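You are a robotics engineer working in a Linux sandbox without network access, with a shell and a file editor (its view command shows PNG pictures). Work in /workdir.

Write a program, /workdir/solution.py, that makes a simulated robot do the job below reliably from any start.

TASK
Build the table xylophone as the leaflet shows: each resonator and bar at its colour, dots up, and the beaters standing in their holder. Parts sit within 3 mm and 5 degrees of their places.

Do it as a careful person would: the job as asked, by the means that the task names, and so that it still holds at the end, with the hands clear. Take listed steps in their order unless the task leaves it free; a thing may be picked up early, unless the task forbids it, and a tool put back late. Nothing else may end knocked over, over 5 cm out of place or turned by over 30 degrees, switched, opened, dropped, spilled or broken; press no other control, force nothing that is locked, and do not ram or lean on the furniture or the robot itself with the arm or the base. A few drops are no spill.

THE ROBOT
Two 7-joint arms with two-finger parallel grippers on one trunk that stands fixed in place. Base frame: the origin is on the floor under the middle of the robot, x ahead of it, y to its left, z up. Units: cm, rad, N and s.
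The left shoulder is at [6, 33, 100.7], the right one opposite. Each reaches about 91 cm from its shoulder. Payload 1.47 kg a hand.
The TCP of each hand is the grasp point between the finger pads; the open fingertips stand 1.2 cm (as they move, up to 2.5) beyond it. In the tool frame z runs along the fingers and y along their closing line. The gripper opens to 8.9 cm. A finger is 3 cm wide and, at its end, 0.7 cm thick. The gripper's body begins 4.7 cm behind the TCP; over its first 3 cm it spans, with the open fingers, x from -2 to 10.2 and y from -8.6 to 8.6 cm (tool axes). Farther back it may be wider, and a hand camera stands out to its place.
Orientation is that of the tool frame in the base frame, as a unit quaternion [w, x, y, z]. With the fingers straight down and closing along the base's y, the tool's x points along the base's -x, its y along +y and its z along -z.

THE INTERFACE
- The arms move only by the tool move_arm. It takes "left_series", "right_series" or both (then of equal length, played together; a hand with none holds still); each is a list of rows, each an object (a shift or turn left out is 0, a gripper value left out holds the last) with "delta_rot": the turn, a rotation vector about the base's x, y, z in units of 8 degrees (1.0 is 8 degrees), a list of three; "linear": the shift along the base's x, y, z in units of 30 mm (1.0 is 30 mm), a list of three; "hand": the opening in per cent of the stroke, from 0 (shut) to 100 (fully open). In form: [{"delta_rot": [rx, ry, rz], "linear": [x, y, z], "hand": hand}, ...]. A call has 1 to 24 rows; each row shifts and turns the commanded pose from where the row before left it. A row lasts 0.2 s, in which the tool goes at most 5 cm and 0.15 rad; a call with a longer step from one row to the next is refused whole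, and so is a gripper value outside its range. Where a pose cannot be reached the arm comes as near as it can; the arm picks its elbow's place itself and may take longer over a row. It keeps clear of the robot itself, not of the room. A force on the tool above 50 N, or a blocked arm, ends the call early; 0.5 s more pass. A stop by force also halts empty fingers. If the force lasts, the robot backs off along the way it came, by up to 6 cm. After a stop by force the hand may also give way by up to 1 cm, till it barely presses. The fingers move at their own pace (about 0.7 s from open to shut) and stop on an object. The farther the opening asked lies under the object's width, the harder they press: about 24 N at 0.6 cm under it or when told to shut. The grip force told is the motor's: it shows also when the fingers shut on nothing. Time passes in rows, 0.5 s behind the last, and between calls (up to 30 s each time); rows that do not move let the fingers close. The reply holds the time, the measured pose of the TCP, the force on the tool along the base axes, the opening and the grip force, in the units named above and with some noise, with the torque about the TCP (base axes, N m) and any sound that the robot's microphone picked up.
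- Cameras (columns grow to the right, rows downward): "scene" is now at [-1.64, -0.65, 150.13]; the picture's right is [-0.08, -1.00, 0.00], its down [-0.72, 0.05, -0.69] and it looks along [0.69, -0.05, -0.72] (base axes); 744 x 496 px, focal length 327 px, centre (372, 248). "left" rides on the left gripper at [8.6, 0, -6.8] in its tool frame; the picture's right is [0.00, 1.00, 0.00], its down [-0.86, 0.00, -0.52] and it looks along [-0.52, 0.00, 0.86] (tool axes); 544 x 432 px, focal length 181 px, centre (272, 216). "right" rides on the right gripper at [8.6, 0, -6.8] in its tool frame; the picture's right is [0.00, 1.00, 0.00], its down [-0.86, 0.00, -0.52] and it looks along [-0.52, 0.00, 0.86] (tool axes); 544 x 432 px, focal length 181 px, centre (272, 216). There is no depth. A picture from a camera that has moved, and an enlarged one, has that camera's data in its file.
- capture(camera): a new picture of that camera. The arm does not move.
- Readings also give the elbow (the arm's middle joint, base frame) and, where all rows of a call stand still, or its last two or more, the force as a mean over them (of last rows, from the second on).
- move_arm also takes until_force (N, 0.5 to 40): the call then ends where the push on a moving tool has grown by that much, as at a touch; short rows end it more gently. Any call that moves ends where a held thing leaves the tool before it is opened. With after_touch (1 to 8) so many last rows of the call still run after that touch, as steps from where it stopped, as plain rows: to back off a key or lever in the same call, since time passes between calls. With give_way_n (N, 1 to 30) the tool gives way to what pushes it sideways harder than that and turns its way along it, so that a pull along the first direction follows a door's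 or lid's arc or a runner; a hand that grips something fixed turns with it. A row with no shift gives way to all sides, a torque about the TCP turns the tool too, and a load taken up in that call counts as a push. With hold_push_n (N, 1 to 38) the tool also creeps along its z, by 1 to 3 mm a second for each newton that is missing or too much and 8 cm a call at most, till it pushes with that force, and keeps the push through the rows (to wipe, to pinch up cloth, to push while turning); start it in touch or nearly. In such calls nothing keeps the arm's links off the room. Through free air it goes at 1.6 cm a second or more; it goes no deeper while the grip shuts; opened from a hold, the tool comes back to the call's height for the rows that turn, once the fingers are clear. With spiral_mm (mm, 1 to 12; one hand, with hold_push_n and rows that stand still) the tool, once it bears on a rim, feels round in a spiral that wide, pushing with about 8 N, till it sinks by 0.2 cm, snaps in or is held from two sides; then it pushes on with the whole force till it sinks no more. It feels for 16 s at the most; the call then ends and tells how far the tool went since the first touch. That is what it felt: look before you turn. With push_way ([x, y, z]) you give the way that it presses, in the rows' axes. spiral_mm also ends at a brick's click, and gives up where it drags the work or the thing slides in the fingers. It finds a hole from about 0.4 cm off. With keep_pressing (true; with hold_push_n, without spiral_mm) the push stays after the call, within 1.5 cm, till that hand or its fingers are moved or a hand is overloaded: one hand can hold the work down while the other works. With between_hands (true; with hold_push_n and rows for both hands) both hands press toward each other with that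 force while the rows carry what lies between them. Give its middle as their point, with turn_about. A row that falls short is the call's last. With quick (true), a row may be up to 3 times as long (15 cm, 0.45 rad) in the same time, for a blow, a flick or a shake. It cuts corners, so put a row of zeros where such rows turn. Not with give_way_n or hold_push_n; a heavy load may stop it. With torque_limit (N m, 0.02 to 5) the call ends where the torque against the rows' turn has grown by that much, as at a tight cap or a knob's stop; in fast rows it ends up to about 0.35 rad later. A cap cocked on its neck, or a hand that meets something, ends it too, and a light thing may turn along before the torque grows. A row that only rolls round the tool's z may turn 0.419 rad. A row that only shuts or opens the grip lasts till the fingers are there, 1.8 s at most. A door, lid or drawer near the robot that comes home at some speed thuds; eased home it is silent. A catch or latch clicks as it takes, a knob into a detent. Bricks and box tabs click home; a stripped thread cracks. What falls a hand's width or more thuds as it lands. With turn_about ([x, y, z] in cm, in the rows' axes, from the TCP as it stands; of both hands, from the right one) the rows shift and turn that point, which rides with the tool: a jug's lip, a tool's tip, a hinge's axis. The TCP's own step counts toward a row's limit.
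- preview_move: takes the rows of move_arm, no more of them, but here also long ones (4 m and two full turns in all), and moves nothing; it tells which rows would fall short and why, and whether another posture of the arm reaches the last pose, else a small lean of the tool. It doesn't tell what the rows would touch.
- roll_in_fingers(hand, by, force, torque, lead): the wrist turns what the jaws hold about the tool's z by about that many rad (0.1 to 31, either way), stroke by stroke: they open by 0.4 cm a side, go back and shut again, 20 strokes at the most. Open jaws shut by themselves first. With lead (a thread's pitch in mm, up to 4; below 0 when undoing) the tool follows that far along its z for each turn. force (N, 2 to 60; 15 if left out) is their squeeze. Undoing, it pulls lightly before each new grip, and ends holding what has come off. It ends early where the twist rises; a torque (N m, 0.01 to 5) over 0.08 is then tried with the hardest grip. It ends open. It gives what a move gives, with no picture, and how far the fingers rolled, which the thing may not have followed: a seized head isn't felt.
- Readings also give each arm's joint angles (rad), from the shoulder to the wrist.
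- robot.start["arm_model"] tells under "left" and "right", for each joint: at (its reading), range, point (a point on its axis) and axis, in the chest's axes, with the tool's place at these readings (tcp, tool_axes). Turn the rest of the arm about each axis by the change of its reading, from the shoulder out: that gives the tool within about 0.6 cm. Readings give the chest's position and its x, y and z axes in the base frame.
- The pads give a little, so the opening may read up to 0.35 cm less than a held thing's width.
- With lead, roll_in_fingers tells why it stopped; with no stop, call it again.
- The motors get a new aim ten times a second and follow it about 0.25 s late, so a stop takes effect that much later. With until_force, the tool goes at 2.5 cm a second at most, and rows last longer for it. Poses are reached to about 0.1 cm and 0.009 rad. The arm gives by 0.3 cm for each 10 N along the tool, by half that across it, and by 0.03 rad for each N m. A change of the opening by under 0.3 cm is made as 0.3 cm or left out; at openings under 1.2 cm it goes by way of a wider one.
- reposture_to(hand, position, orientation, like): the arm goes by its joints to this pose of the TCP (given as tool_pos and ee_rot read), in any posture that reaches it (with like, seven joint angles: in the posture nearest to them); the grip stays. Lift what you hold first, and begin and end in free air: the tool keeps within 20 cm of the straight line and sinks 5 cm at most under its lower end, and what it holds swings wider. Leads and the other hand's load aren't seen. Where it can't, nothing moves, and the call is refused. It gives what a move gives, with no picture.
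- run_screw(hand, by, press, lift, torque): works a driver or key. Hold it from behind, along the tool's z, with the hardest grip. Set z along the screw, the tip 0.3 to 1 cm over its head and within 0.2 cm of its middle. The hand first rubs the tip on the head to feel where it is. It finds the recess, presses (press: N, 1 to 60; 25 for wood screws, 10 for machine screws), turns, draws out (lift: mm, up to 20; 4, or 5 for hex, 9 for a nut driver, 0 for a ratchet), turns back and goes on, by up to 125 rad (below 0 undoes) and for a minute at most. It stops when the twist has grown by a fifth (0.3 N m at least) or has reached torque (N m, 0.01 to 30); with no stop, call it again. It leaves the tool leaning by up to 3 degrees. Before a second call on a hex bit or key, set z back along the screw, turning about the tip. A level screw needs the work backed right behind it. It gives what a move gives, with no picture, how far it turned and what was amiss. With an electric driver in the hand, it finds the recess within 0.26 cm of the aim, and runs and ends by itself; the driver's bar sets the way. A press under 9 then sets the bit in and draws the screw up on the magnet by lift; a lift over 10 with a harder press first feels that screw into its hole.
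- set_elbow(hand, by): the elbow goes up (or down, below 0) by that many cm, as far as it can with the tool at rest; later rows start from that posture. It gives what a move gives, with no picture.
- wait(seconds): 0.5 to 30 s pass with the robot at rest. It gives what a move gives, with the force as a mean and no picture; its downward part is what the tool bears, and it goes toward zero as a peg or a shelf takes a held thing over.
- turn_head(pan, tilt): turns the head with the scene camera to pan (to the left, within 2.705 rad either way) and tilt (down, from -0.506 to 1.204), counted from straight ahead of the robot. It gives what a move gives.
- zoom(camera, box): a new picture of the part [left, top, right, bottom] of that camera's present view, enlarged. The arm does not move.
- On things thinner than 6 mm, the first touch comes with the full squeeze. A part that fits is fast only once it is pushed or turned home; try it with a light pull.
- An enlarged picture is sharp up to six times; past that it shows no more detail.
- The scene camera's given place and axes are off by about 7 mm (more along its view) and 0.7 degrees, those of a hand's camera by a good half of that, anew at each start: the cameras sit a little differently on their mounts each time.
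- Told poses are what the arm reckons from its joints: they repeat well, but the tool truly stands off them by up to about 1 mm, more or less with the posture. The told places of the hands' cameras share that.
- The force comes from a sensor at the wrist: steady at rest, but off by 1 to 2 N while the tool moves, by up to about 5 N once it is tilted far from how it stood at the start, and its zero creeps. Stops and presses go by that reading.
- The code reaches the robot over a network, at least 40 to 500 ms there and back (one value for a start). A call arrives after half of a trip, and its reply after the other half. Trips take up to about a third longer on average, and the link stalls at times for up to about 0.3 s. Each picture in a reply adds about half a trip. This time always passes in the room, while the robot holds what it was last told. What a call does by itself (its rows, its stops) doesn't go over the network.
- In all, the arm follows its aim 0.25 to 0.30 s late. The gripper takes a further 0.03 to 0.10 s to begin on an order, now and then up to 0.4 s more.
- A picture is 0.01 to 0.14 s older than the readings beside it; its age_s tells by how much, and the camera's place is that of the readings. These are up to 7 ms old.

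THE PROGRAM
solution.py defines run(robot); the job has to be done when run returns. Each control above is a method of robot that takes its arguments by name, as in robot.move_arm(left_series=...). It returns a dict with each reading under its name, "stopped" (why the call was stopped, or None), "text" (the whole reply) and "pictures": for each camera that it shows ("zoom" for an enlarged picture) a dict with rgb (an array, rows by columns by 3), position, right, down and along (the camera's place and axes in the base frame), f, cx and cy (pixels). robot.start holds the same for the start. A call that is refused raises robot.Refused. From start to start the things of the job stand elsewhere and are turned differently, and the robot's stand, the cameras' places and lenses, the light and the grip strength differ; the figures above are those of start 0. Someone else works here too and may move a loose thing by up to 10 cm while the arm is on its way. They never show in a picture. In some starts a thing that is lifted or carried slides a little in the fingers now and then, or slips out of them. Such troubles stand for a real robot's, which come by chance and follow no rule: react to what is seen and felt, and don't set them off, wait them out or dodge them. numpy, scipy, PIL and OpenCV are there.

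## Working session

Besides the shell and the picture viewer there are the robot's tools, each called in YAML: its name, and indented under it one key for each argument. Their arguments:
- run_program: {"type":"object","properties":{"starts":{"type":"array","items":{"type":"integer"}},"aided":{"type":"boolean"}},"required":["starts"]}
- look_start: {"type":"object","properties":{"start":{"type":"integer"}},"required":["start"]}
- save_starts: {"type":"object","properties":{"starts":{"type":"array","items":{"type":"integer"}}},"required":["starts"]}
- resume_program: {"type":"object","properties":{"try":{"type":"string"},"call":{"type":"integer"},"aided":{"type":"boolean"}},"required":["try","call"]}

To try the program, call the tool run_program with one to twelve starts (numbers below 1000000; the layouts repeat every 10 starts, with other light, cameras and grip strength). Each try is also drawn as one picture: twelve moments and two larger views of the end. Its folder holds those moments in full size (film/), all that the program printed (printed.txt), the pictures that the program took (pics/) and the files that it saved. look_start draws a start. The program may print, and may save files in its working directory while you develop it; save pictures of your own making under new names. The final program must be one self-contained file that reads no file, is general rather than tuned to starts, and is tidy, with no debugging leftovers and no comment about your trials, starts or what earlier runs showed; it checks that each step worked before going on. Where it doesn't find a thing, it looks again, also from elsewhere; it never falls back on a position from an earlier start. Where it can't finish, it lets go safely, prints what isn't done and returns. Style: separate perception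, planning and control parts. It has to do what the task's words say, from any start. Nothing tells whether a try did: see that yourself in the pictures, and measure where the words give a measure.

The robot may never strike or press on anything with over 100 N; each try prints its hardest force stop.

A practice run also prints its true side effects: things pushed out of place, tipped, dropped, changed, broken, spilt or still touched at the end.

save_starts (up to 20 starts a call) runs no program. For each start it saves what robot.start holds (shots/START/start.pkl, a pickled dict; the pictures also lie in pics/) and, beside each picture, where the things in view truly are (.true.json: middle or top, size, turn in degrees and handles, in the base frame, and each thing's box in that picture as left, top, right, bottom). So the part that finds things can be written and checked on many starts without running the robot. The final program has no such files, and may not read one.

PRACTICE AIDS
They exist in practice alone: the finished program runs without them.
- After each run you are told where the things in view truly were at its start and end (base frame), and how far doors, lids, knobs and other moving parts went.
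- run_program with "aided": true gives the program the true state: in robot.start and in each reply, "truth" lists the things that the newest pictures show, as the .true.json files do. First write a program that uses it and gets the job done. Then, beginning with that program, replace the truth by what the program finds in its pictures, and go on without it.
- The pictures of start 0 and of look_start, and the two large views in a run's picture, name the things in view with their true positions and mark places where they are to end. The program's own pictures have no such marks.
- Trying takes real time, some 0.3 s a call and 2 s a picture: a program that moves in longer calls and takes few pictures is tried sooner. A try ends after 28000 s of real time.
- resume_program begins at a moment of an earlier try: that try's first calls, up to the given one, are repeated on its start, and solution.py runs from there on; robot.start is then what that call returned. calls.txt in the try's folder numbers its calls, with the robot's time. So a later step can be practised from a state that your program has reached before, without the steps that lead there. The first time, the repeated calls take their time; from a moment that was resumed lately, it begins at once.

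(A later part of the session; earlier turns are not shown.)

```bash
cd /workdir/dev; cat src/p6_job.py
```

```text
# ======================================================================================
# The job
# ======================================================================================

TABLE_POINTS = [(68, y, USUAL_TABLE_HEIGHT + 2) for y in (0, 38, -38)]
HEAD_POSES = ((0.0, 0.8), (0.35, 0.65), (-0.35, 0.9))
MOST_MISSES, MOST_SETBACKS = 12, 7


class Stuck(Exception):
    """The job can't be finished."""


class Builder:
    def __init__(self, robot):
        self.link, self.world = Link(robot), World()
        self.arms = {hand: Arm(self.link, hand) for hand in HANDS}
        self.cameras = Cameras(self.link, self.arms, self.world)
        chest = np.array(robot.start["chest position"])
        self.chains = {hand: Chain(robot.start["arm_model"][hand], chest) for hand in HANDS}
        self.area = self.gripped = None

    # ---- Getting about

    def withdraw(self, arm):
        pose = arm.pose
        if not arm.parked and self.world.table_height and gap_between(pose, ready_above(pose, self.world.table_height))[0] > 3:
            if not arm.follow(way_out(self.world, pose, arm.width)):
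                arm.follow([ready_above(arm.pose, self.world.table_height)], CAREFUL)

    def park(self, *hands):
        for arm in map(self.arms.get, hands):
            if not arm.parked:
                self.withdraw(arm)
                arm.park()

    def set_out(self, hand, pose, joints):
        """Clears the other hand away and takes this one to a ready pose, in the given posture."""
        self.park(*[other for other in HANDS if other != hand])
        self.withdraw(self.arms[hand])
        self.arms[hand].reposture(pose, joints)
        return self.arms[hand]

    def visit(self, hand, poses):
        """Views of the open hand's camera from each of the poses."""
        waypoints = [ready_above(poses[0], self.world.table_height)] + poses
        joints = self.chains[hand].posture_for(waypoints, self.world.obstacles())
        if joints is None:
            raise Setback(f"the {hand} arm can't get to its viewpoints")
        arm = self.set_out(hand, waypoints[0], joints)
        for pose in poses:
            arm.go([pose], opening=STROKE)
            yield self.cameras.look(hand)

    # ---- Finding things

    def sight_frame(self, view, doubt=STANDING):
        pose = follow_frame(self.world, view, doubt)
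        if pose is None:
            raise Setback("the frame isn't where it was")
        self.world.frame.put(pose)

    def find_frame(self):
        """Looks for the bare frame, which also gives the table's height."""
        world = self.world
        for pan, tilt in HEAD_POSES:
            views = self.cameras.scene(TABLE_POINTS[:1], pan, tilt)
            pose = search(world, world.frame, views, USUAL_TABLE_HEIGHT + np.arange(-9, 10, 1.5), UNCALIBRATED)
            if pose is not None:
                return world.stand_frame(pose)
        raise Setback("the frame isn't to be seen")

    def calibrate_hand(self, hand):
        """Finds how the hand's camera sits on its mount, and where the frame is as it sees it."""
        world, frame, arm, sightings = self.world, self.world.frame, self.arms[hand], []
        for view in self.visit(hand, viewpoints(frame.pose, arm.side)):
            self.sight_frame(view, UNCALIBRATED)
            sightings += [(frame_marks(world, view, frame.pose), None), (finger_marks(view, arm.pose, arm.width), arm.pose)]
        self.cameras.mounts[hand], pose = calibrate(sightings, levelled(frame.pose), (2, 2, 2, 0.03, 0.03, 2))
        world.stand_frame(pose)

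    def calibrate_scene(self):
        world, known = self.world, self.world.frame.pose
        view, = self.cameras.scene([known[:3, 3]])
        self.sight_frame(view, UNCALIBRATED)
        self.cameras.mounts["scene"], _ = calibrate([(frame_marks(world, view, world.frame.pose), None)], known, [1e-3] * 6)
        world.stand_frame(known)

    def get_bearings(self):
        """Finds the frame and calibrates all cameras on it."""
        self.park(*HANDS)
        self.find_frame()
        for hand in HANDS:
            self.calibrate_hand(hand)
        self.park(*HANDS)
        self.calibrate_scene()

    def look_for_lost(self, views):
        world = self.world
        for part in world.lost():
            part.put(search(world, part, views, [world.table_height]))

    def check_seat(self, part, view):
        """Notes a part that the view shows in its seat, else counts it as lost; tells whether it is seated."""
        world = self.world
        self.sight_frame(view)
        if (pose := seated_pose(world, part, view)) is not None:
            world.note_seated(part, pose)
        else:
            part.forget()
        return part in world.seated

    def visit_seat(self, part):
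        hand, pose = seat_viewpoint(self.world, part)
        view, = self.visit(hand, [pose])
        self.check_seat(part, view)
        return view

    def survey(self, due=()):
        """Checks where the loose parts are and looks for the lost ones; those that are due may be in their seats."""
        world = self.world
        self.park(*HANDS)
        views = self.cameras.scene(TABLE_POINTS)
        with suppress(Setback):
            self.sight_frame(views[0])
        for part in world.loose():
            part.put(confirm(world, part, views))
        strays = world.lost()
        self.look_for_lost(views)
        for pan, tilt in HEAD_POSES[1:]:
            if world.lost():
                self.look_for_lost(self.cameras.scene(TABLE_POINTS, pan, tilt))
        close_views = [self.visit_seat(part) for part in due if part in world.lost()]
        for arm in self.arms.values():
            if any(part in due for part in world.lost()):
                for view in self.visit(arm.hand, search_poses(world.table_height, arm.side)):
                    self.look_for_lost([view])
                    close_views.append(view)
        for part in due:
            if part in world.lost():
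                part.put(search_leaning(world, part, views, close_views))
        for part in world.loose():
            if part in strays and (due or abs(part.pose[2, 2] - part.rests[0][2, 2]) > 0.1):
                with suppress(Setback):
                    self.examine(part)

    def examine(self, part):
        """Looks from two sides at a part that has strayed, since one view can't tell how it lies."""
        world, middle = self.world, moved(part.pose, part.middle)
        hand, poses = stray_viewpoints(world, middle)
        views = [self.cameras.close_up(hand, view, middle, 2.5) for view in self.visit(hand, poses)]
        pose = search_closely(world, part, views)
        part.put(search_leaning(world, part, views) if pose is None else pose)

    def inspect(self):
        """Looks over the bars and beaters, and from close by at any that isn't plainly in its seat."""
        world = self.world
        self.park(*HANDS)
        view, = self.cameras.scene([world.frame.pose[:3, 3]])
        self.sight_frame(view)
        for part in [part for part in world.bars + world.beaters if seated_pose(world, part, view) is None]:
            del world.seated[part]
            part.forget()
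            self.visit_seat(part)

    def watch(self, arm, part, neighbours):
        """Looks anew at a part that the hand is heading for; tells whether things are much as they were."""
        world, view = self.world, self.cameras.look(arm.hand)
        others = [other for other in world.loose() if other is not part and in_plain_view(world, other, view)]
        for thing in [part] + others * neighbours:
            pose = follow_loose(world, thing, view)
            if pose is not None:
                distance, angle = gap_between(thing.like(pose, thing.pose), thing.pose)
                thing.put(pose if distance < 1.0 and angle < 10 else None)
            elif thing is part:
                part.forget()
            if thing in world.lost():
                return False
        return True

    # ---- Moving a part

    def home_in(self, arm, plan, tolerances):
        """Comes to just above the part, with a new look for each tolerance; gives the tool's pose at the part."""
        self.set_out(plan.hand, plan.approach[0], plan.joints)
        arm.go(plan.approach[1:], opening=plan.opening)
        for count, tolerance in enumerate(tolerances):
            if not self.watch(arm, plan.part, neighbours=not count):
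                raise Setback("things aren't where they were")
            target = plan.part.like(plan.part.pose, plan.carry[0] @ inv(plan.grasp.pose)) @ plan.grasp.pose
            arm.align(above(target, 2.5), np.zeros((1, 3)), tolerance)
        return target

    def drag(self, arm, plan):
        """Draws a part to its spot with the shut fingers pressed on its top."""
        part, offset = plan.part, (plan.carry[-1] - plan.carry[0])[:3, 3]
        self.home_in(arm, plan, [0.3])
        if arm.lower(3.3, 3.0) < 0.15:
            raise Setback(f"the fingers didn't meet the {part.name}")
        arm.wipe(offset, 6.0)
        part.put(shift(*offset) @ part.pose)
        arm.go([above(arm.aim, 9.0)], CAREFUL)
        if not self.watch(arm, part, neighbours=True):
            raise Setback(f"the {part.name} didn't slide as planned")

    def take(self, arm, plan):
        part, grasp = plan.part, plan.grasp
        target = self.home_in(arm, plan, [0.3, min((plan.opening - grasp.width) / 5, 0.15)])
        if isinstance(part, Beater):
            arm.lower(arm.pose[2, 3] - target[2, 3] - 0.4)
            arm.lower(0.9, 3.0, (0.1, 1.0))
            arm.go([above(arm.aim, 0.15)], CAREFUL)
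        else:
            arm.lower(arm.pose[2, 3] - target[2, 3], pace=(0.4, 1.0))
        if arm.pose[2, 3] > target[2, 3] + 0.45:
            raise Setback(f"the fingers met something beside the {part.name}")
        arm.grip(grasp.width - 1.0)
        if not -0.45 < arm.width - grasp.width < 0.3:
            arm.grip(plan.opening)
            raise Setback(f"the fingers didn't get the {part.name}")
        held = inv(arm.pose) @ target @ inv(grasp.pose)
        centred = np.r_[0, (inv(grasp.pose) - held)[1, 3], 0, 0, 0, 0]
        self.gripped = nudged(held, centred)
        part.put(arm.pose @ self.gripped, arm)

    def holds(self, arm, plan):
        return arm.width > plan.grasp.width - 0.5

    def sight_held(self, arm, plan, *views):
        pose = follow_held(self.world, plan.part, views, arm.pose @ self.gripped) if self.holds(arm, plan) else None
        if pose is None:
            raise Setback(f"the {plan.part.name} isn't in the fingers as it was")
        plan.part.put(pose, arm)
        distance, angle = gap_between(plan.part.local, self.gripped)
        if distance > 0.2 or angle > 2:
            self.gripped = plan.part.local

    def tool_for(self, part, goal):
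        """The tool's pose that brings the held part to the goal."""
        return part.like(goal, part.pose) @ inv(part.local)

    def aim(self, arm, plan):
        """Looks at the held part and the frame from close by; gives the tool's pose that seats the part."""
        world, part = self.world, plan.part
        for _ in range(4):
            view = self.cameras.look(arm.hand)
            self.sight_held(arm, plan, view)
            self.sight_frame(view)
            seated = self.tool_for(part, world.seat(part))
            hover = raised(seated, part.entry + 0.45)
            station = lookout(world, part, hover, moved(inv(arm.pose), view.eye))
            if gap_between(arm.pose, station)[0] < (0.8 if station is hover else 1.6):
                break
            arm.go([station], CAREFUL)
        return self.aim_closely(arm, plan, view) if isinstance(part, Beater) else seated

    def aim_closely(self, arm, plan, view):
        """The same for a beater, from a close-up. A stick that grazes the rim swings towards the hand, hence the lead."""
        world, beater = self.world, plan.part
        tip, = moved(beater.pose, beater.mating_points())
        close_up = self.cameras.close_up(arm.hand, view, tip)
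        self.sight_held(arm, plan, view, close_up)
        world.frame.put(follow_hole(world, beater, close_up))
        lead = 0.08 * unit((tip - view.eye) * (1, 1, 0))
        return shift(*lead) @ self.tool_for(beater, world.seat(beater))

    def insert(self, arm, plan):
        """Lowers the held part into its seat, as far as the hand has room to let go; gives the opening."""
        world, part, misses = self.world, plan.part, []
        while len(misses) < MOST_MISSES:
            seated = self.aim(arm, plan)
            hover, points = raised(seated, part.entry + 0.45), moved(part.local, part.mating_points())
            arm.align(shift(*next_offset(misses)) @ hover, points, 0.07)
            misses.append((moved(arm.pose, points) - moved(hover, points)).mean(axis=0))
            release = release_for(world.obstacles([part]), seated, plan.grasp, part.drop)
            height, opening, _ = release or (part.drop, plan.grasp.openings[-1], 0)
            left = arm.lower(arm.pose[2, 3] - seated[2, 3] - height)
            expected, view = part.pose, self.cameras.look(arm.hand)
            self.sight_held(arm, plan, view)
            seat = part.like(world.seat(part), part.pose)
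            errors = moved(part.pose, part.mating_points()) - moved(seat, part.mating_points())
            if max(left + height, errors[:, 2].max()) < max(height + 0.3, part.entry - part.hold):
                return opening
            if isinstance(part, Beater):
                rim = moved(seat, part.mating_points())[0, 2] + part.entry
                self.gripped = inv(arm.pose) @ by_touch(part, expected, view.eye, rim)
            arm.go([raised(arm.aim, hover[2, 3] - arm.pose[2, 3] + 0.3)], CAREFUL)
        raise Setback(f"the {part.name} doesn't go in")

    def fit(self, arm, plan):
        world, part = self.world, plan.part
        arm.grip(self.insert(arm, plan))
        part.put(part.like(world.seat(part), part.pose))
        for rise in (5.0, 3.0):
            arm.go([raised(arm.aim, rise)], CAREFUL)
            if self.check_seat(part, self.cameras.look(arm.hand)):
                return
        raise Setback(f"the {part.name} isn't in its seat")

    def lay(self, arm, plan, spot):
        """Sets the held part down on a spot of the table that the hand is above, and lets go."""
        part = plan.part
        with suppress(Setback):
            self.sight_held(arm, plan, self.cameras.look(arm.hand))
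        arm.follow([above(self.tool_for(part, spot), 0.8)], CAREFUL)
        arm.lower(1.4, 3.0, (0.12, 1.0))
        part.put(part.like(spot, part.pose))
        arm.grip(plan.opening)
        arm.go([above(arm.aim, 4.0)], CAREFUL)
        self.watch(arm, part, neighbours=False)

    def put_back(self, arm, plan):
        """Takes a part that is still held back the way it came; failing that, sets it down on the spot."""
        *way, last = plan.carry[1:-1]
        rise = above(arm.aim, max(last[2, 3] - arm.pose[2, 3], 0))
        if self.holds(arm, plan) and arm.follow([rise, *way[::-1], above(plan.carry[0], 2.0)], CAREFUL):
            return self.lay(arm, plan, plan.carry[0] @ inv(plan.grasp.pose))
        if self.holds(arm, plan):
            arm.lower(arm.pose[2, 3] - self.world.table_height, 3.0)
            arm.grip(plan.opening)
        plan.part.forget()

    def carry_out(self, plan):
        arm, part = self.arms[plan.hand], plan.part
        if plan.dragged:
            return self.drag(arm, plan)
        try:
            self.take(arm, plan)
            arm.go([above(arm.aim, 2.0)], CAREFUL)
            arm.go(plan.carry[1:-1] + [above(plan.carry[-1], 1.2 + (part.entry if plan.spot is None else 0))])
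            if plan.spot is None:
                self.fit(arm, plan)
            else:
                self.lay(arm, plan, plan.spot)
        finally:
            if part.holder is arm:
                self.put_back(arm, plan)

    # ---- The steps of the leaflet

    def complete(self, step):
        """Seats all parts of a step, and looks over the table anew after each setback."""
        world, failed, unsure = self.world, [], False
        for _ in range(2 * len(step) + 2 * MOST_SETBACKS):
            plan = None
            try:
                if unsure or any(part in step for part in world.lost()):
                    self.survey(step)
                if all(part in world.seated for part in step):
                    return
                known = [part for part in world.loose() if part in step]
                plan = known and plan_next(world, self.chains, known, self.area, failed)
                if not plan and unsure:
                    break
                unsure = not plan
                if plan:
                    self.carry_out(plan)
                    failed = [other for other in failed if other.part is not plan.part]
            except Setback as setback:
                print(f"Trying again: {setback}.")
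                failed, unsure = failed + [plan] * bool(plan), True
        raise Stuck("no way was found for the " + " and the ".join(part.name for part in step if part not in world.seated))

    def clear_overhang(self):
        """Moves the beaters that would be hard to get at once the bars are on."""
        world = self.world
        for beater in world.beaters:
            for _ in range(3):
                try:
                    if beater in world.loose() and (plan := plan_ahead(world, self.chains, beater, self.area)):
                        self.carry_out(plan)
                    break
                except Setback as setback:
                    print(f"Trying again: {setback}.")
                    self.survey()

    def get_ready(self):
        for _ in range(3):
            try:
                self.get_bearings()
                self.survey()
                corners = [moved(part.pose, skin(part.solids[0], 9))[:, :2] for part in [self.world.frame] + self.world.loose()]
                self.area = cv2.convexHull(np.concatenate(corners).astype(np.float32))
                return
            except Setback as setback:
                print(f"Trying again: {setback}.")
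        raise Stuck("the robot can't get its bearings")

    def build(self):
        world = self.world
        self.get_ready()
        for step in (world.resonators[:4], world.resonators[4:], world.rails):
            self.complete(step)
        self.clear_overhang()
        for _ in range(3):
            for step in (world.bars[:4], world.bars[4:], world.beaters):
                self.complete(step)
            self.inspect()
            if len(world.seated) == len(world.parts):
                return


def run(robot):
    builder = Builder(robot)
    try:
        builder.build()
    except (Stuck, Setback) as reason:
        print(f"Stopped: {reason}.")
    with suppress(Setback):
        builder.park(*HANDS)
    missing = [part.name for part in builder.world.parts if part not in builder.world.seated]
    print("Not in place: " + ", ".join(missing) if missing else "The xylophone is built.")
```

```bash
cd /workdir/dev; cat src/p4_planning.py src/p5_control.py
```

```text
# ======================================================================================
# Planning
# ======================================================================================

HANDS, STROKE = ("left", "right"), 8.9
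READY_X, READY_HEIGHT, USUAL_TABLE_HEIGHT = 60.0, 32.0, 75.0


def pointing(azimuth, pitch):
    """The tool pitched forward from straight down, its camera on top and its fingers level."""
    return turn(Z, azimuth) @ turn(Y, -pitch) @ turn(X, 180)


def above(tool, height):
    """The tool drawn up by a height, along the faces of its finger pads."""
    way = Z - tool[2, 1] * tool[:3, 1]
    return shift(*way * height / way[2]) @ tool


class Chain:
    """The kinematics of one arm. Like the robot, it follows a path with the least joint motion."""

    LONGEST_STRETCH, TOOL_LENGTH, WRIST_OFFSET = 63.6, 24.7, 7.6

    def __init__(self, model, chest):
        self.axes, self.points = unit(np.array(model["axis"], float)), np.array(model["point"]) + chest
        self.zero, self.limits = np.array(model["at"]), np.array(model["range"])
        self.tool = shift(*np.add(model["tcp"], chest))
        self.tool[:3, :3] = Rotation.from_matrix(np.transpose(model["tool_axes"])).as_matrix()
        self.shoulder = self.points[0]

    def forward(self, joints):
        """The tool's pose, and each joint's axis and a point on it."""
        rotation, offset, axes, points = np.eye(3), np.zeros(3), [], []
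        for axis, point, angle in zip(self.axes, self.points, joints - self.zero):
            axes.append(rotation @ axis)
            points.append(rotation @ point + offset)
            rotation = rotation @ cv2.Rodrigues(axis * angle)[0]
            offset = points[-1] - rotation @ point
        pose = shift(*offset)
        pose[:3, :3] = rotation
        return pose @ self.tool, np.array(axes), np.array(points)

    def solve(self, joints, target, rounds):
        """Joints near the given ones that reach the target, with the points of the arm; or None."""
        for _ in range(rounds):
            pose, axes, points = self.forward(joints)
            error = np.r_[target[:3, 3] - pose[:3, 3], 25 * cv2.Rodrigues(target[:3, :3] @ pose[:3, :3].T)[0].ravel()]
            if norm(error) < 0.05:
                return joints, points
            jacobian = np.c_[np.cross(axes, pose[:3, 3] - points), 25 * axes].T
            step = jacobian.T @ np.linalg.solve(jacobian @ jacobian.T + 0.3 * np.eye(6), error)
            joints = joints + step * min(1, 0.5 / np.abs(step).max())
        return None

    def strain(self, poses):
        """How uncomfortable each pose of the tool is; infinite where it is of no use."""
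        reach, fingers = poses[..., :3, 3] - self.shoulder, poses[..., :3, 2]
        along = (reach * fingers).sum(axis=-1)
        across = norm(reach - along[..., None] * fingers, axis=-1)
        stretch = np.hypot(along - self.TOOL_LENGTH, across - self.WRIST_OFFSET)
        slant = norm(fingers[..., :2], axis=-1) - (fingers[..., :2] * unit(reach[..., :2])).sum(axis=-1)
        roll = np.abs(poses[..., 2, 1])
        usable = (stretch < self.LONGEST_STRETCH) & (slant < 1.0) & (fingers[..., 2] < -0.3) & (roll < 0.45)
        return np.where(usable, np.maximum(stretch - 59, 0) ** 2 / 25 + 1.5 * slant + roll, np.inf)

    def postures(self, pose):
        """Some postures with the elbow up that reach the pose."""
        found = []
        wrists = ((0, 0.5), (0, -0.5), (1.2, 0.6), (-1.2, 0.6))
        for (swing, elbow), (roll, bend) in product(((0.3, 0), (0.7, -0.7), (-0.1, 0.7), (-1.0, 1.2)), wrists):
            seed = np.array([swing, 0.6, elbow, 1.6, roll, bend, -roll])
            relative = inv(self.forward(seed)[0]) @ pose
            seed[6] += np.arctan2(relative[1, 0] - relative[0, 1], relative[0, 0] + relative[1, 1]) * self._roll_sign()
            solved = self.solve(seed, pose, 30)
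            if solved:
                joints = np.where(self.limits[:, 1] > np.pi, solved[0], (solved[0] + np.pi) % (2 * np.pi) - np.pi)
                if all(np.abs(joints - other).max() > 0.25 for other in found):
                    found.append(joints)
        return found

    def _roll_sign(self):
        return np.sign(self.axes[6] @ self.tool[:3, 2])

    def follow(self, joints, poses, obstacles):
        """How awkward it is to follow the poses from these joints, and the joints at each; or None."""
        track, arms = [], []
        for pose in poses:
            solved = self.solve(joints, pose, 8)
            if not solved or np.abs(solved[0] - joints).max() > 0.6:
                return None
            joints, points = solved
            if np.minimum(joints - self.limits[:, 0], self.limits[:, 1] - joints).min() < 0.12:
                return None
            track.append(joints)
            arms.append(points)
        track, arms = np.array(track), np.array(arms)
        elbows, wrists = arms[:, 3], arms[:, 4]
        forearms = np.concatenate([wrists + share * (elbows - wrists) for share in (0, 0.2, 0.5, 1)])
        room = obstacles.distance(forearms, 12).min() - 6.5
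        inward = (np.sign(self.shoulder[1]) * (self.shoulder[1] - elbows[:, 1])).max()
        if room < 0 or inward > 22 or track[:, 5].min() < -1.3:
            return None
        margin = np.minimum(track - self.limits[:, 0], self.limits[:, 1] - track).min()
        steps = np.abs(np.diff(track, axis=0, prepend=track[:1]))
        bend = np.hypot(track[:, 1], track[:, 5]).min()
        cost = (np.exp(-margin / 0.25) + np.exp(-bend / 0.2) + 0.5 * np.exp(-room / 1.5) + 2 * steps.max() + 0.03 * steps.sum()
                + 0.03 * max(inward - 5, 0) + 0.03 * max(self.shoulder[2] - elbows[:, 2].min(), 0))
        return cost, track

    def posture_for(self, waypoints, obstacles):
        """The best joints at the first waypoint for following them all; or None.

        Small differences grow where the upper arm passes upright, so the postures beside it must do too.
        """
        poses = poses_along(waypoints, 3.0, 6.0)
        backwards = [self.follow(joints, poses[::-1], obstacles) for joints in self.postures(poses[-1])]
        starts = [track[-1] for _, track in filter(None, backwards)] + self.postures(poses[0])
        forwards = [self.follow(joints, poses, obstacles) for joints in starts]
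        swivel = np.array([0.15, 0, -0.15, 0, 0, 0, 0])
        for _, track in sorted(filter(None, forwards), key=lambda option: option[0]):
            if all(self.follow(track[0] + side * swivel, poses, obstacles) for side in (-1, 1)):
                return track[0]
        return None


# The tool's pose in the part's frame, the part's width there, and the openings worth trying.
Grasp = namedtuple("Grasp", "pose width openings cost")


def grasp_at(corner, pitch, width, plays, cost, rest=np.eye(4)):
    """The grasp that puts the lowest corner of the fingers at a point, while the part is in the given pose."""
    pose = shift(*corner) @ pointing(0, pitch) @ shift(np.copysign(1.5, pitch), 0, -finger_tip(width))
    return Grasp(inv(rest) @ pose, width, [round(min(width + play, STROKE), 1) for play in plays], cost)


def resonator_grasps(part):
    """By the collar when it stands or lies, by the tube when it is overturned, or by both its ends."""
    width, plays = 2 * part.RADIUS, (1.5, 0.9, 0.45)
    standing = [grasp_at(((pitch - 45) / 100, 0, -1.2), pitch, width, plays, abs(pitch - 50) / 50)
                for pitch in (50, 58, 42, 34, 26, 66)]
    lying = [grasp_at((pitch / 30 - 1.5 + 0.65 * way, 0, 0.8), pitch, width, plays, 0.5 + abs(pitch - 50) / 100,
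                      turn(Z, 90 - 90 * way) @ part.rests[1])
             for way, pitches in ((1, (55, 45, 20, 0)), (-1, (40, 20, 0))) for pitch in pitches]
    overturned = [grasp_at((x, 0, part.length - 2.2), pitch, 2 * part.TUBE, (2.2, 1.5), 0.5, part.rests[2])
                  for x, pitch in ((-0.5, 58), (-0.3, 65), (1.1, -20), (1.0, -30))]
    endwise = [grasp_at((-1.5, part.length / 2, -depth), 0, part.length, (1.5, 0.7), 1.5 - depth, turn(X, 90))
               for depth in (0.6, 0.0)]
    return standing + lying + overturned + endwise


def rail_grasps(part):
    """By two neighbouring pins, whether these point up, towards the hand or away from it."""
    ways = [(0.4, part.FELT + 0.3, pitch, abs(pitch - 58) / 20, np.eye(4)) for pitch in (58, 52, 63)]
    ways += [(x, 0.22, pitch, 2.0, turn(Z, yaw) @ part.rests[1])
             for x, pitch, yaw in ((-2.6, 65, 0), (-2.8, 59, 0), (2.2, 0, 180), (2.2, 4, 180))]
    return [grasp_at((x, pins * part.PIN_SPACING, z), pitch, part.PIN_SPACING + 2 * part.PIN, (1.6, 0.8), cost + 2 * abs(pins), rest)
            for x, z, pitch, cost, rest in ways for pins in (0, -1, 1)]


def bar_grasps(part):
    """Across it, with the hand over any of its four long faces."""
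    flat, on_edge = (2 * part.HALF_WIDTH, (1.3, 0.8, 0.36)), (part.THICKNESS, (2.0, 1.3, 0.8))
    return [grasp_at((-back, 0, -0.2), pitch, *(on_edge if roll % 180 else flat), abs(pitch - 56) / 25 + back ** 2 / 25,
                     turn(X, roll) @ shift(z=part.THICKNESS / 2))
            for roll in (0, 90, 180, 270) for pitch in (56, 62, 66, 48, 38, 25)
            for back in np.arange(0, min(part.half_length - 1.5, 8), 1.5)]


def beater_grasps(part):
    """By the stick, with the fingertips as low as the things about it allow."""
    rest = part.rests[0]
    return [grasp_at((down, 0, floor), pitch, 2 * part.STICK, (2.4, 1.6, 0.9),
                     abs(pitch - 42) / 40 + abs(down - 8) / 15 + 2 * (floor - 0.2), rest)
            for pitch in (42, 52, 30) for down in (8.0, 5.5, 3.2) for floor in (0.2, 0.4, 0.58, 0.76)]


GRASPS = {Resonator: resonator_grasps, Rail: rail_grasps, Bar: bar_grasps, Beater: beater_grasps}


@lru_cache(maxsize=None)
def hand_skin(width):
    fingers, rest = gripper(width)
    return (np.concatenate([skin(solid, 0.6) for solid in fingers]),
            np.concatenate([skin(solid, 1.7) for solid in rest]))


def hand_room(obstacles, pose, width):
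    """The hand's distance from the obstacles beyond the least that is allowed."""
    fingers, rest = hand_skin(round(width, 1))
    room = obstacles.distance(moved(pose, fingers), 2.5).min() + 0.03
    return room if room < 0 else min(room, obstacles.distance(moved(pose, rest), 3.0).min() - 0.35)


def is_free(obstacles, waypoints, spacing, width, room, load=None, load_room=0.0):
    """Whether the hand, and the points of its load, keep their room all along the way."""
    return all(hand_room(obstacles, pose, width) > room
               and (load is None or obstacles.distance(moved(pose, load), 2).min() > load_room)
               for pose in poses_along(waypoints, spacing, 6.0)[1:])


def route(obstacles, start, end, width, lifts, load=None):
    """The lowest free way up, across and down, as waypoints; or None.

    lifts are the least at both ends. Where something overhangs the start, the way leads back first.
    """
    off, over = above(start, lifts[0]), above(end, lifts[1])
    if not (is_free(obstacles, [start, off], 1.2, width, 0) and is_free(obstacles, [end, over], 1.2, width, 0)):
        return None
    for way in ([off], [off, shift(-5) @ off]):
        for height in np.arange(min(off[2, 3], over[2, 3]), 122, 1.5):
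            first, last = (above(pose, max(0, height - pose[2, 3])) for pose in (way[-1], over))
            if is_free(obstacles, [first, last], 2.0, width, 1.0, load, 1.4):
                if all(is_free(obstacles, leg, 1.2, width, 0, load, -0.15) for leg in (way + [first], [over, last])):
                    return [start] + way * (len(way) > 1) + [first, last, end]
                break
    return None


def release_for(obstacles, pose, grasp, drop):
    """The least height above a pose, with the opening, at which the hand can let go; or None."""
    for height in np.arange(0.1, drop + 0.01, 0.3):
        for opening in grasp.openings:
            room = hand_room(obstacles, above(pose, height), opening)
            if room > (0 if opening == grasp.openings[-1] else 0.25):
                return height, opening, room
    return None


def ready_above(pose, table_height):
    """A pose high above and short of everything, in which the arm may change its posture."""
    return shift(min(READY_X - pose[0, 3], 0), 0, table_height + READY_HEIGHT - pose[2, 3]) @ pose


def way_out(world, pose, width):
    """Waypoints that take an empty hand from a pose to a ready pose."""
    obstacles, ready = world.obstacles(), ready_above(pose, world.table_height)
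    routes = (route(obstacles, pose @ shift(z=-back), ready, width, (3.0, 0)) for back in (0, 4, 8))
    return next(filter(None, routes), [above(pose, 12), ready])


def viewpoints(frame_pose, side):
    """Two quite different poses from which a hand (side 1: the left) sees the whole frame."""
    x, y, z = frame_pose[:3, 3]
    return [shift(x - 9, y + 14 * side, z + 15) @ pointing(-35 * side, 40),
            shift(x - 8, y + 3 * side, z + 13) @ pointing(-20 * side, 45) @ turn(Z, -45 * side)]


def search_poses(table_height, side):
    """Poses from which a hand (side 1: the left) sees its half of the table, also behind things."""
    return [shift(x, y * side, table_height + 24) @ pointing(azimuth * side, pitch)
            for x, y, azimuth, pitch in ((58, 8, -10, 35), (62, 40, 0, 40), (76, 34, -10, 55))]


def seat_viewpoint(world, part):
    """The nearer hand, and a pose from which it sees a part's seat."""
    x, y, _ = world.seat(part)[:3, 3]
    return HANDS[int(y < 0)], shift(x - 8, y, world.table_height + 25) @ pointing(0, 50)


def stray_viewpoints(world, point):
    """The nearer hand, and two poses from which it sees a point from different sides."""
    spot = shift(np.clip(point[0], 56, 85), point[1], world.table_height + 26)
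    return HANDS[int(point[1] < 0)], [spot @ turn(Z, azimuth) @ shift(-18) @ pointing(0, 50) for azimuth in (-40, 40)]


def lookout(world, part, hover, eye):
    """The tool's pose from which to aim: for a beater, one that shows its tip clear of other wood."""
    if isinstance(part, Beater):
        others, tip = Solids(world.solids([part], 0.6)), moved(part.local, part.mating_points())
        for offset in sorted(lattice(0, np.arange(-7, 1), (0, 2, 4)), key=norm):
            pose = shift(*offset) @ hover
            if not others.hide(moved(pose, eye), moved(pose, 3 * tip - 2 * eye))[0]:
                return pose
    return hover


def next_offset(misses):
    """The sideways offset from the aim that is likeliest to find the seat, after those that missed it."""
    offsets = lattice(np.linspace(-0.5, 0.5, 21), np.linspace(-0.5, 0.5, 21), 0)
    odds = np.exp(-norm(offsets, axis=1) / 0.15)
    for miss in misses:
        odds *= 1 - 0.85 * np.exp(-(norm((offsets - miss)[:, :2], axis=1) / 0.11) ** 2)
    return offsets[odds.argmax()]


# approach: from the ready pose to where the hand looks at the part; carry: from the grasp to the release.
Plan = namedtuple("Plan", "cost hand part grasp opening joints approach carry spot dragged", defaults=[False])
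< truncated lines 290-370 >
...0.15)
        for cost, hand, grasp, pick, place in self._pairings(start, goal, drop, limit):
            if any(hand == other and gap_between(pick.pose, a)[1] + gap_between(place.pose, b)[1] < 15
                   and gap_between(pick.pose, a)[0] < 1 for other, a, b in tried + self.failed):
                continue
            tried.append((hand, pick.pose, place.pose))
            carry = route(self.obstacles, pick.pose, place.pose, grasp.width, (2.0, entry + 1.5), moved(inv(grasp.pose), self.points))
            if carry and (way_in := self._way_in(hand, start, carry, pick.opening)):
                return Plan(cost, hand, part, grasp, pick.opening, *way_in, carry, spot)
            if len(tried) > 14:
                break
        return None

    def spots(self, area):
        """Resting poses within the area (a polygon), each with the room that it has about it."""
        shape = np.concatenate([skin(solid, 2.5) for solid in self.part.solids])
        places = lattice(np.arange(50, 80, 2.5), np.arange(-42, 43, 6), self.world.table_height)
        others, found = Solids(self.world.solids([self.part])), []
        for place, lay in product(places, self.part.halfway if self.part.overturned() else self.part.lays):
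            spot = shift(*place - moved(lay, shape).mean(axis=0) * (1, 1, 0)) @ lay
            points = moved(spot, shape)
            ends = points[np.r_[points[:, :2].argmin(axis=0), points[:, :2].argmax(axis=0)], :2]
            inside = min(cv2.pointPolygonTest(area, tuple(end), True) for end in ends)
            if inside > -0.5:
                found.append((spot, others.distance(points, min(inside + 2.5, 5.0)).min()))
        return [(spot, room) for spot, room in found if room > 2.0]

    def by_way_of_table(self, area, limit, onward=None):
        """A plan that lays the part on a spot from which this or an onward planner gets it to its seat; or None."""
        start, seat, onward, picks = self.part.pose, self.world.seat(self.part), onward or self, self._pick_costs()
        ranked = [((picks + self._strains(spot)).min() + min(self._bounds(spot, seat).min(), 20) + 3 / room, spot)
                  for spot, room in self.spots(area) if gap_between(spot, start) > (1.0, 0)]
        for bound, spot in sorted(ranked, key=lambda option: option[0])[:20]:
            if bound < np.inf and (self.part.overturned() or onward.transfer(spot, limit=limit)):
                if plan := self.transfer(start, spot, limit):
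                    return plan
        return None

    def aside(self, area, crowd):
        """A plan that lays the part on a roomy spot, well away from a crowd of solids; or None."""
        start, picks = self.part.pose, self._pick_costs()
        ranked = [((picks + self._strains(spot)).min() + 6 / room, spot) for spot, room in self.spots(area)
                  if crowd.distance(moved(spot, self.points), 8.0).min() > 7.0]
        plans = (self.transfer(start, spot) for bound, spot in sorted(ranked, key=lambda option: option[0])[:10] if bound < np.inf)
        return next(filter(None, plans), None)

    def _slides(self, area):
        """The shifts along the table that give the part clearly more room, the best first."""
        start, others, found = self.part.pose, Solids(self.world.solids([self.part])), []

        def room_and_depth(offset):
            middle = moved(start, self.part.middle) + offset
            return (others.distance(moved(start, self.points) + offset, 2.5).min(),
                    min(cv2.pointPolygonTest(area, tuple(middle[:2]), True), 4.0))

        first_room, first_depth = room_and_depth(0)
        for angle in heading(start[:3, 0]) + np.arange(0, 360, 15):
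            for offset in np.outer(np.arange(1, 21), turn(Z, angle)[:3, 0]):
                room, depth = room_and_depth(offset)
                if room < min(first_room, 0.3) - 0.1 or depth < first_depth - 3:
                    break
                found.append((0.06 * norm(offset) - room - 0.1 * depth, room, offset))
        return [offset for _, room, offset in sorted(found, key=lambda slide: slide[0]) if room > first_room + 0.5]

    def drag(self, area):
        """A plan that draws a low part clear of its neighbours, with the shut fingers on its top; or None."""
        part, middle = self.part, moved(self.part.pose, self.part.middle)
        points, everything = moved(part.pose, self.points), self.world.obstacles()
        top = points[norm((points - middle)[:, :2], axis=1) < 1.2, 2].max()
        slides = self._slides(area)[:6] if top < self.world.table_height + 3.8 else []
        tools = [shift(*middle[:2], top) @ turn(Z, azimuth) @ grasp_at((0, 0, 0), pitch, 0, (), 0).pose
                 for azimuth in range(-90, 91, 15) for pitch in (50, 35, 62)]
        tools = [tool for tool in tools if hand_room(everything, above(tool, 0.4), 0) > 0.1]
        for offset in slides:
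            strokes = [np.array([tool, shift(*offset) @ tool]) for tool in tools]
            options = [(self.chains[hand].strain(stroke).sum(), hand, list(stroke)) for hand in HANDS for stroke in strokes]
            for cost, hand, stroke in sorted(options, key=lambda option: option[0])[:8]:
                if cost < np.inf and is_free(self.obstacles, stroke, 1.2, 0, 0) and (way_in := self._way_in(hand, part.pose, stroke, 0)):
                    grasp = Grasp(inv(part.pose) @ stroke[0], 0, [0], 0)
                    return Plan(cost, hand, part, grasp, 0, *way_in, stroke, shift(*offset) @ part.pose, dragged=True)
        return None


def plan_next(world, chains, parts, area, failed):
    """A plan that moves one of the parts, if need be in a way that has failed before, or else makes room."""
    plan = plan_move(world, chains, parts, area, failed)
    if failed and not plan:
        plan = plan_move(world, chains, parts, area, [])
    return plan or plan_room(world, chains, parts, area, failed)


def plan_move(world, chains, parts, area, failed):
    """A plan for one of the parts, or None: an easy way before an awkward one, straight before roundabout."""
    planners = [Planner(world, chains, part, failed) for part in parts]
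    for planner in planners:
        troublesome = planner.part.leaning(world.table_height) or len(planner.failed) > 2
        if troublesome and (plan := planner.by_way_of_table(area, 10.0)):
            return plan
    for limit in (2.6, 10.0):
        for planner in planners:
            if plan := planner.transfer(planner.part.pose, limit=limit):
                return plan
        for planner in planners:
            if plan := planner.by_way_of_table(area, limit + 0.6):
                return plan
    return None


def plan_ahead(world, chains, part, area):
    """A plan that moves a part which will be hard to get at once the bars overhang the table; or None."""
    now, later = Planner(world, chains, part), Planner(world, chains, part, ahead=True)
    if later.transfer(part.pose, limit=1.5):
        return None
    return now.by_way_of_table(area, 3.2, later) or now.by_way_of_table(area, 10.0, later)


def plan_room(world, chains, parts, area, failed):
    """A plan that drags one of the parts clear, or takes their nearest neighbour out of the way; or None."""
    for part in parts:
        if sum(plan.dragged for plan in failed if plan.part is part) < 3 and (plan := Planner(world, chains, part).drag(area)):
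            return plan
    crowd = Solids([solid for part in parts for solid in posed(part.pose, part.solids)])
    planners = [Planner(world, chains, other) for other in world.loose() if other not in parts]
    gaps = [crowd.distance(moved(planner.part.pose, planner.points), 6.0).min() for planner in planners]
    for gap, planner in sorted(zip(gaps, planners), key=lambda pair: pair[0]):
        plan = gap < 6.0 and planner.aside(area, crowd)
        if plan:
            return plan
    return None


# ======================================================================================
# Control
# ======================================================================================

ROW_CM, ROW_DEGREES, MOST_ROWS = 3.0, 8.0, 24
BRISK, CAREFUL, CREEPING = (3.5, 7.0), (1.5, 4.0), (0.2, 1.0)
PARK_JOINTS = (-0.13, -0.87, -0.6, 2.62, 0.05, 0.65, -0.73)


class Setback(Exception):
    """A step didn't work out, and has to be planned and tried anew."""


class Link:
    """Calls the robot and keeps its newest readings."""

    def __init__(self, robot):
        self.robot, self.readings = robot, dict(robot.start)

    def call(self, control, **arguments):
        try:
            reply = getattr(self.robot, control)(**arguments)
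        except self.robot.Refused as refusal:
            raise Setback(f"{control} was refused: {refusal}") from None
        self.readings.update(reply)
        return reply


class Arm:
    """Moves one hand. Rows count from the commanded pose, which is kept as aim."""

    def __init__(self, link, hand):
        self.link, self.hand, self.side = link, hand, 1 if hand == "left" else -1
        self.aim, self.parked = self.pose, False

    def _reading(self, name):
        return self.link.readings[f"{self.hand}_{name}"]

    @property
    def pose(self):
        pose = shift(*self._reading("tool_pos"))
        pose[:3, :3] = Rotation.from_quat(np.roll(self._reading("ee_rot"), -1)).as_matrix()
        return pose

    @property
    def width(self):
        return self._reading("width")

    def _play(self, rows, **options):
        self.parked = False
        return self.link.call("move_arm", **{f"{self.hand}_series": rows}, **options)["stopped"]

    def follow(self, waypoints, pace=BRISK, opening=None, **options):
        """Goes through the waypoints, resting at each; tells whether it got to the last."""
        poses = [self.aim]
        for waypoint in waypoints:
            if gap_between(poses[-1], waypoint) > (1e-3, 1e-3):
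                poses += poses_along([poses[-1], waypoint], *pace)[1:] + [waypoint]
        steps = [step_between(start, end) for start, end in zip(poses, poses[1:])] or [np.zeros(6)]
        rows = [{"linear": list(step[:3] / ROW_CM), "delta_rot": list(step[3:] / ROW_DEGREES)} for step in steps]
        if opening is not None:
            rows[0]["hand"] = min(100 * opening / STROKE, 100)
        for first in range(0, len(rows), MOST_ROWS):
            stopped = self._play(rows[first:first + MOST_ROWS], **options)
            self.aim = poses[min(first + MOST_ROWS, len(poses) - 1)]
            distance, angle = gap_between(self.pose, self.aim)
            if stopped or distance > 0.6 or angle > 2.5:
                self.aim = self.pose
                return False
        return True

    def go(self, waypoints, pace=BRISK, opening=None):
        if not self.follow(waypoints, pace, opening):
            raise Setback(f"the {self.hand} arm didn't get through: {self.link.readings['stopped'] or 'out of reach'}")

    def align(self, target, points, tolerance):
        """Goes to the target so that the given points (tool frame) end within a tolerance sideways."""
        self.go([target], CAREFUL)
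        for _ in range(5):
            errors = (moved(target, points) - moved(self.pose, points))[:, :2]
            if norm(errors, axis=1).max() < tolerance:
                return
            step = np.r_[errors.mean(axis=0), 0, 0, 0, 0]
            if norm(errors - step[:2], axis=1).max() > tolerance / 2:
                step[5] = step_between(self.pose, target)[5]
            self.go([nudged(self.aim, step)], CAREFUL)

    def lower(self, depth, force=5.0, pace=CREEPING):
        """Goes down by a depth or till it touches; gives the part of the depth that is left."""
        goal = above(self.pose, -depth)[2, 3]
        self.follow([above(self.aim, -depth)], pace, until_force=force)
        return self.pose[2, 3] - goal

    def wipe(self, offset, force):
        """Moves along the table while it presses down."""
        self.follow([shift(*offset) @ self.aim], (0.4, 1.0), hold_push_n=force, push_way=[0, 0, -1])
        self.aim = self.pose

    def grip(self, opening):
        self._play([{"hand": float(np.clip(100 * opening / STROKE, 0, 100))}])

    def _swing(self, pose, **options):
        orientation = np.roll(Rotation.from_matrix(pose[:3, :3]).as_quat(), 1)
        self.link.call("reposture_to", hand=self.hand, position=pose[:3, 3].tolist(),
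                       orientation=orientation.tolist(), **options)
        self.aim, self.parked = self.pose, False

    def reposture(self, pose, joints):
        """Goes to a pose in the posture of these joints, by a detour where the direct way is refused."""
        halfway = nudged(self.pose, step_between(self.pose, pose) / 2)
        for detour in ([], [halfway], [pose], [raised(halfway, 8)]):
            with suppress(Setback):
                for stop in detour:
                    self._swing(stop)
                self._swing(pose, like=list(map(float, joints)))
                if gap_between(self.pose, pose)[0] < 2:
                    return
        raise Setback(f"the {self.hand} arm can't change its posture")

    def park(self):
        """From a ready pose to one beside the table, out of the scene camera's sight."""
        self.reposture(shift(38, 56 * self.side, 108) @ pointing(0, 45), PARK_JOINTS)
        self.parked = True


class Cameras:
    """Takes pictures and makes views of them, with what is known of each camera's faults."""

    def __init__(self, link, arms, world):
        self.link, self.arms, self.world = link, arms, world
        self.mounts, self.tints = dict.fromkeys(("scene", *HANDS), np.eye(4)), {}

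    def _view(self, camera, picture):
        blockers = []
        if camera in self.arms:
            fingers, rest = gripper(round(self.arms[camera].width, 1))
            blockers = posed(self.arms[camera].pose, fingers + rest[:-1], 0.05)
        view = View(picture, self.mounts[camera], blockers)
        self.tints.setdefault(camera, view.balance(self.world.table_height or USUAL_TABLE_HEIGHT, self.tints.get(camera)))
        return view

    def look(self, camera):
        return self._view(camera, self.link.call("capture", camera=camera)["pictures"][camera])

    def close_up(self, camera, whole, point, magnify=3.0):
        """An enlarged view about a point of the camera's whole view."""
        size = whole.size / magnify
        corner = np.clip(whole.project(np.array(point, float))[0] - size / 2, 0, whole.size - size)
        reply = self.link.call("zoom", camera=camera, box=np.r_[corner, corner + size].tolist())
        return self._view(camera, reply["pictures"]["zoom"])

    def scene(self, points, pan=0.0, tilt=0.8):
        """Enlarged views of the scene camera, one about each point."""
        self.link.call("turn_head", pan=pan, tilt=tilt)
        whole = self.look("scene")
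        return [self.close_up("scene", whole, point) for point in points]
```

```bash
cd /workdir/dev; sed -n 288,372p src/p4_planning.py; cat wrap.py
```

```text
# approach: from the ready pose to where the hand looks at the part; carry: from the grasp to the release.
Plan = namedtuple("Plan", "cost hand part grasp opening joints approach carry spot dragged", defaults=[False])
Option = namedtuple("Option", "cost pose opening")


class Planner:
    """Plans the moves of one part while all the others stay where they are."""

    def __init__(self, world, chains, part, failed=(), ahead=False):
        self.world, self.chains, self.part = world, chains, part
        self.failed = [(plan.hand, plan.carry[0], plan.carry[-1]) for plan in failed if plan.part is part]
        self.obstacles, self.grasps = world.obstacles([part], ahead), GRASPS[type(part)](part)
        self.points = np.concatenate([skin(solid, 1.0) for solid in part.solids])
        twists = np.array([turn(Z, twist) for twist in part.twists])
        self.tools = twists @ np.array([grasp.pose for grasp in self.grasps])[:, None]
        self.known = {}

    def _pick(self, tool, grasp):
        for opening in grasp.openings:
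            room = hand_room(self.obstacles, tool, opening)
            if room > 0.12:
                return Option(0.7 * np.exp(-room / 0.3) + 0.3 * np.exp(grasp.width - opening), tool, opening)
        return None

    def _place(self, tool, grasp, drop):
        release = release_for(self.obstacles, tool, grasp, drop)
        if not release:
            return None
        height, opening, room = release
        return Option(0.25 * height + 0.3 * np.exp(-room / 0.3), above(tool, height), opening)

    def _options(self, hand, index, pose, drop=None):
        """The few most comfortable ways to take the part at a pose or, given a drop, to leave it."""
        key = hand, index, pose.tobytes(), drop
            tools, grasp = pose @ self.tools[index], self.grasps[index]
            strains, self.known[key] = self.chains[hand].strain(tools), []
            for strain, tool in sorted(zip(strains, tools), key=lambda pair: pair[0]):
                if strain == np.inf or len(self.known[key]) == 5:
                    break
                option = self._pick(tool, grasp) if drop is None else self._place(tool, grasp, drop)
                if option:
                    self.known[key].append(option._replace(cost=option.cost + strain))

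    def _strains(self, pose):
        """For each hand and grasp, the least strain of holding the part in a pose."""
        return np.array([self.chains[hand].strain(pose @ self.tools).min(axis=1) for hand in HANDS])

    def _bounds(self, start, goal):
        """For each hand and grasp, a lower bound on the cost of a transfer from reach alone."""
        return [grasp.cost for grasp in self.grasps] + self._strains(start) + self._strains(goal)

    def _pick_costs(self):
        """For each hand and grasp, the least cost of taking the part where it lies."""
        return np.array([[grasp.cost + min([option.cost for option in self._options(hand, index, self.part.pose)] + [np.inf])
                          for index, grasp in enumerate(self.grasps)] for hand in HANDS])

    def _pairings(self, start, goal, drop, limit):
        """The ways to take the part at the start and let it go at the goal, cheapest first."""
        bounds, found = self._bounds(start, goal), []
        for bound, (side, index) in sorted(zip(bounds.ravel(), np.ndindex(bounds.shape))) + [(limit, (0, 0))]:
            found.sort(key=lambda pairing: pairing[0])
            while found and found[0][0] < min(bound + 0.6, limit):
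                yield found.pop(0)
            if bound >= limit:
                return
            hand, grasp = HANDS[side], self.grasps[index]
            for pick in self._options(hand, index, start):
                found += [(grasp.cost + pick.cost + place.cost + gap_between(pick.pose, place.pose)[1] / 300, hand, grasp, pick, place)
                          for place in self._options(hand, index, goal, drop)]

    def _way_in(self, hand, start, carry, opening):
        """The posture and the approach for a carry that begins with the part at the start; or None."""
        lift = max(9.0, moved(start, self.points)[:, 2].max() + 6.0 - carry[0][2, 3])
        approach = route(self.obstacles, ready_above(carry[0], self.world.table_height), carry[0], opening, (0, lift))
        joints = approach and self.chains[hand].posture_for(approach + carry[1:], self.obstacles)
        return None if joints is None else (joints, approach[:-1] + [above(carry[0], lift)])

    def transfer(self, start, spot=None, limit=10.0):
        """A plan that takes the part from the start to its seat, or to a spot on the table; or None."""
        part, tried = self.part, []
        goal, entry, drop = (self.world.seat(part), part.entry, part.drop) if spot is None else (spot, 0.0, 0.15)
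        for cost, hand, grasp, pick, place in self._pairings(start, goal, drop, limit):
            if any(hand == other and gap_between(pick.pose, a)[1] + gap_between(place.pose, b)[1] < 15


# ---------------- development wrapper ----------------
import builtins, pickle, time, traceback, os, sys
np.set_printoptions(precision=2, suppress=True, linewidth=200)
_LOG = open("out.txt", "w"); _S = dict(calls=0, b=None, looks=[], t0=time.process_time())
def log(*a): builtins.print(*a, file=_LOG, flush=True)
def print(*a): builtins.print(*a); log("##", _S['calls'], *a)
def desc(T): return f"{T[:3,3]} az{heading(T[:3,2]):.1f} p{np.degrees(np.arccos(-T[2,2])):.1f} r{np.degrees(np.arcsin(T[2,1])):.1f}"
def snapshot():
    b = _S['b']; w = b.world
    nm = lambda h: None if h is None else 'frame' if h is w.frame else h.hand
    return dict(h=w.table_height, things=[(t.local, nm(t.holder)) for t in [w.frame] + w.parts], seated={w.parts.index(p): s for p, s in w.seated.items()},
                mounts=dict(b.cameras.mounts), tints=dict(b.cameras.tints), area=b.area, parked={h: a.parked for h, a in b.arms.items()},
                read={k: v for k, v in b.link.readings.items() if k not in ('pictures', 'text', 'truth')}, call=_S['calls'])
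_call = Link.call
def call(self, control, **k):
    _S['calls'] += 1
    try: r = _call(self, control, **k)
    except Setback as e: _S['calls'] -= 1; log('   REFUSED', e); raise
    if control not in ('capture', 'zoom', 'turn_head'):
        h = k.get('hand') or ('left' if 'left_series' in k else 'right'); a = _S['b'].arms[h]
        log(f"{_S['calls']:4d} t{r['time_s']:.0f} {control[:4]} {h[0]} n{len(k.get(h+'_series',[]))} {desc(a.pose)} w{a.width} F{r[h+'_contact_force']}", 'G' if 'until_force' in k else '', (r['stopped'] or '')[:150], ' '.join(l for l in r['text'].split('\n') if 'sound' in l.lower())[:150])
    return r
Link.call = call
_view = Cameras._view
def view_(self, camera, picture):
    v = _view(self, camera, picture); s = snapshot(); s['cam'] = camera; s['truth'] = self.link.readings.get('truth'); s['pic'] = {k: x for k, x in picture.items() if k != 'rgb'}; _S['looks'].append(s)
    log(f"{_S['calls']:4d} look {camera}"); return v
Cameras._view = view_
_track = track
def track(world, thing, views, pose, doubt, reach, axes=np.eye(3)):
    f = _track(world, thing, views, pose, doubt, reach, axes); fn = sys._getframe(1).f_code.co_name
    if fn in ('follow_held','follow_frame') and reach >= 0.6 or fn not in ('follow_frame', 'follow_held', 'seated_pose', 'follow_loose'): return f
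    if fn in ('follow_frame', 'follow_held', 'seated_pose') or fn == 'follow_loose' and (thing is _S.get('part') or f.support < 0.6):
        log(f"       {fn} {thing.name} {step_between(pose, thing.like(f.pose, pose) if thing is not world.frame else f.pose)} s{f.support:.2f} n{f.count}")
    return f
_fh = follow_held
def follow_held(world, part, view, gripped):
    p = _fh(world, part, view, gripped)
    if p is None or gap_between(p, gripped)[0] > 0.2 or gap_between(p, gripped)[1] > 2: log("       SLID", None if p is None else step_between(np.eye(4), inv(gripped) @ p))
    return p
_ex = Builder.examine
def ex(self, part):
    a = part.pose; t = time.process_time(); _ex(self, part); p = part.local; _S.setdefault('exams', []).append((_S['calls'], part.name))
    log(f"-- {_S['calls']} exam {part.name} {a[:3,3]} z{a[:3,2]} ->", None if p is None else f"{p[:3,3]} z{p[:3,2]} {'LEAN' * part.leaning(self.world.table_height)}", f"{time.process_time()-t:.0f}s")
Builder.examine = ex
_co = Builder.carry_out
def co(self, plan):
    _S['part'] = plan.part
    log(f"== {_S['calls']} cpu{time.process_time()-_S['t0']:.0f} {plan.part.name} {plan.hand} c{plan.cost:.1f}/{plan.grasp.cost:.1f} {'STAGE' if plan.spot is not None else ''}{'DRAG' * plan.dragged} pick {desc(plan.carry[0])} o{plan.opening} place {desc(plan.carry[-1])}")
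    _S.setdefault('states', {})[_S['calls']] = snapshot()
    return _co(self, plan)
Builder.carry_out = co
_init = Builder.__init__
def init(self, robot):
    if RESUME: robot.start.setdefault('arm_model', RESUME['model']); [robot.start.setdefault(k, v) for k, v in RESUME['read'].items()]
    _init(self, robot); _S['b'] = self
    if RESUME:
        s = RESUME; w = self.world; _S['calls'] = s['call']
        def bearings():
            w.table_height = s['h']
            for t, (l, h) in zip([w.frame] + w.parts, s['things']): t.local = l; t.holder = None if h is None else w.frame if h == 'frame' else self.arms[h]
            w.seated.update({w.parts[i]: x for i, x in s['seated'].items()}); self.cameras.mounts = s['mounts']; self.cameras.tints = s['tints']; self.area = s['area']
            for h, a in self.arms.items(): a.parked = s['parked'][h]
        self.get_ready = bearings
Builder.__init__ = init
_run = run
def run(robot):
    try: _run(robot)
    except Exception: print(traceback.format_exc())
    log('cpu', round(time.process_time() - _S['t0']), 'calls', _S['calls'])
    pickle.dump(dict(looks=_S['looks'], states=_S.get('states'), exams=_S.get('exams', []), end=snapshot(), model=robot.start['arm_model']), open('log.pkl', 'wb'))
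```

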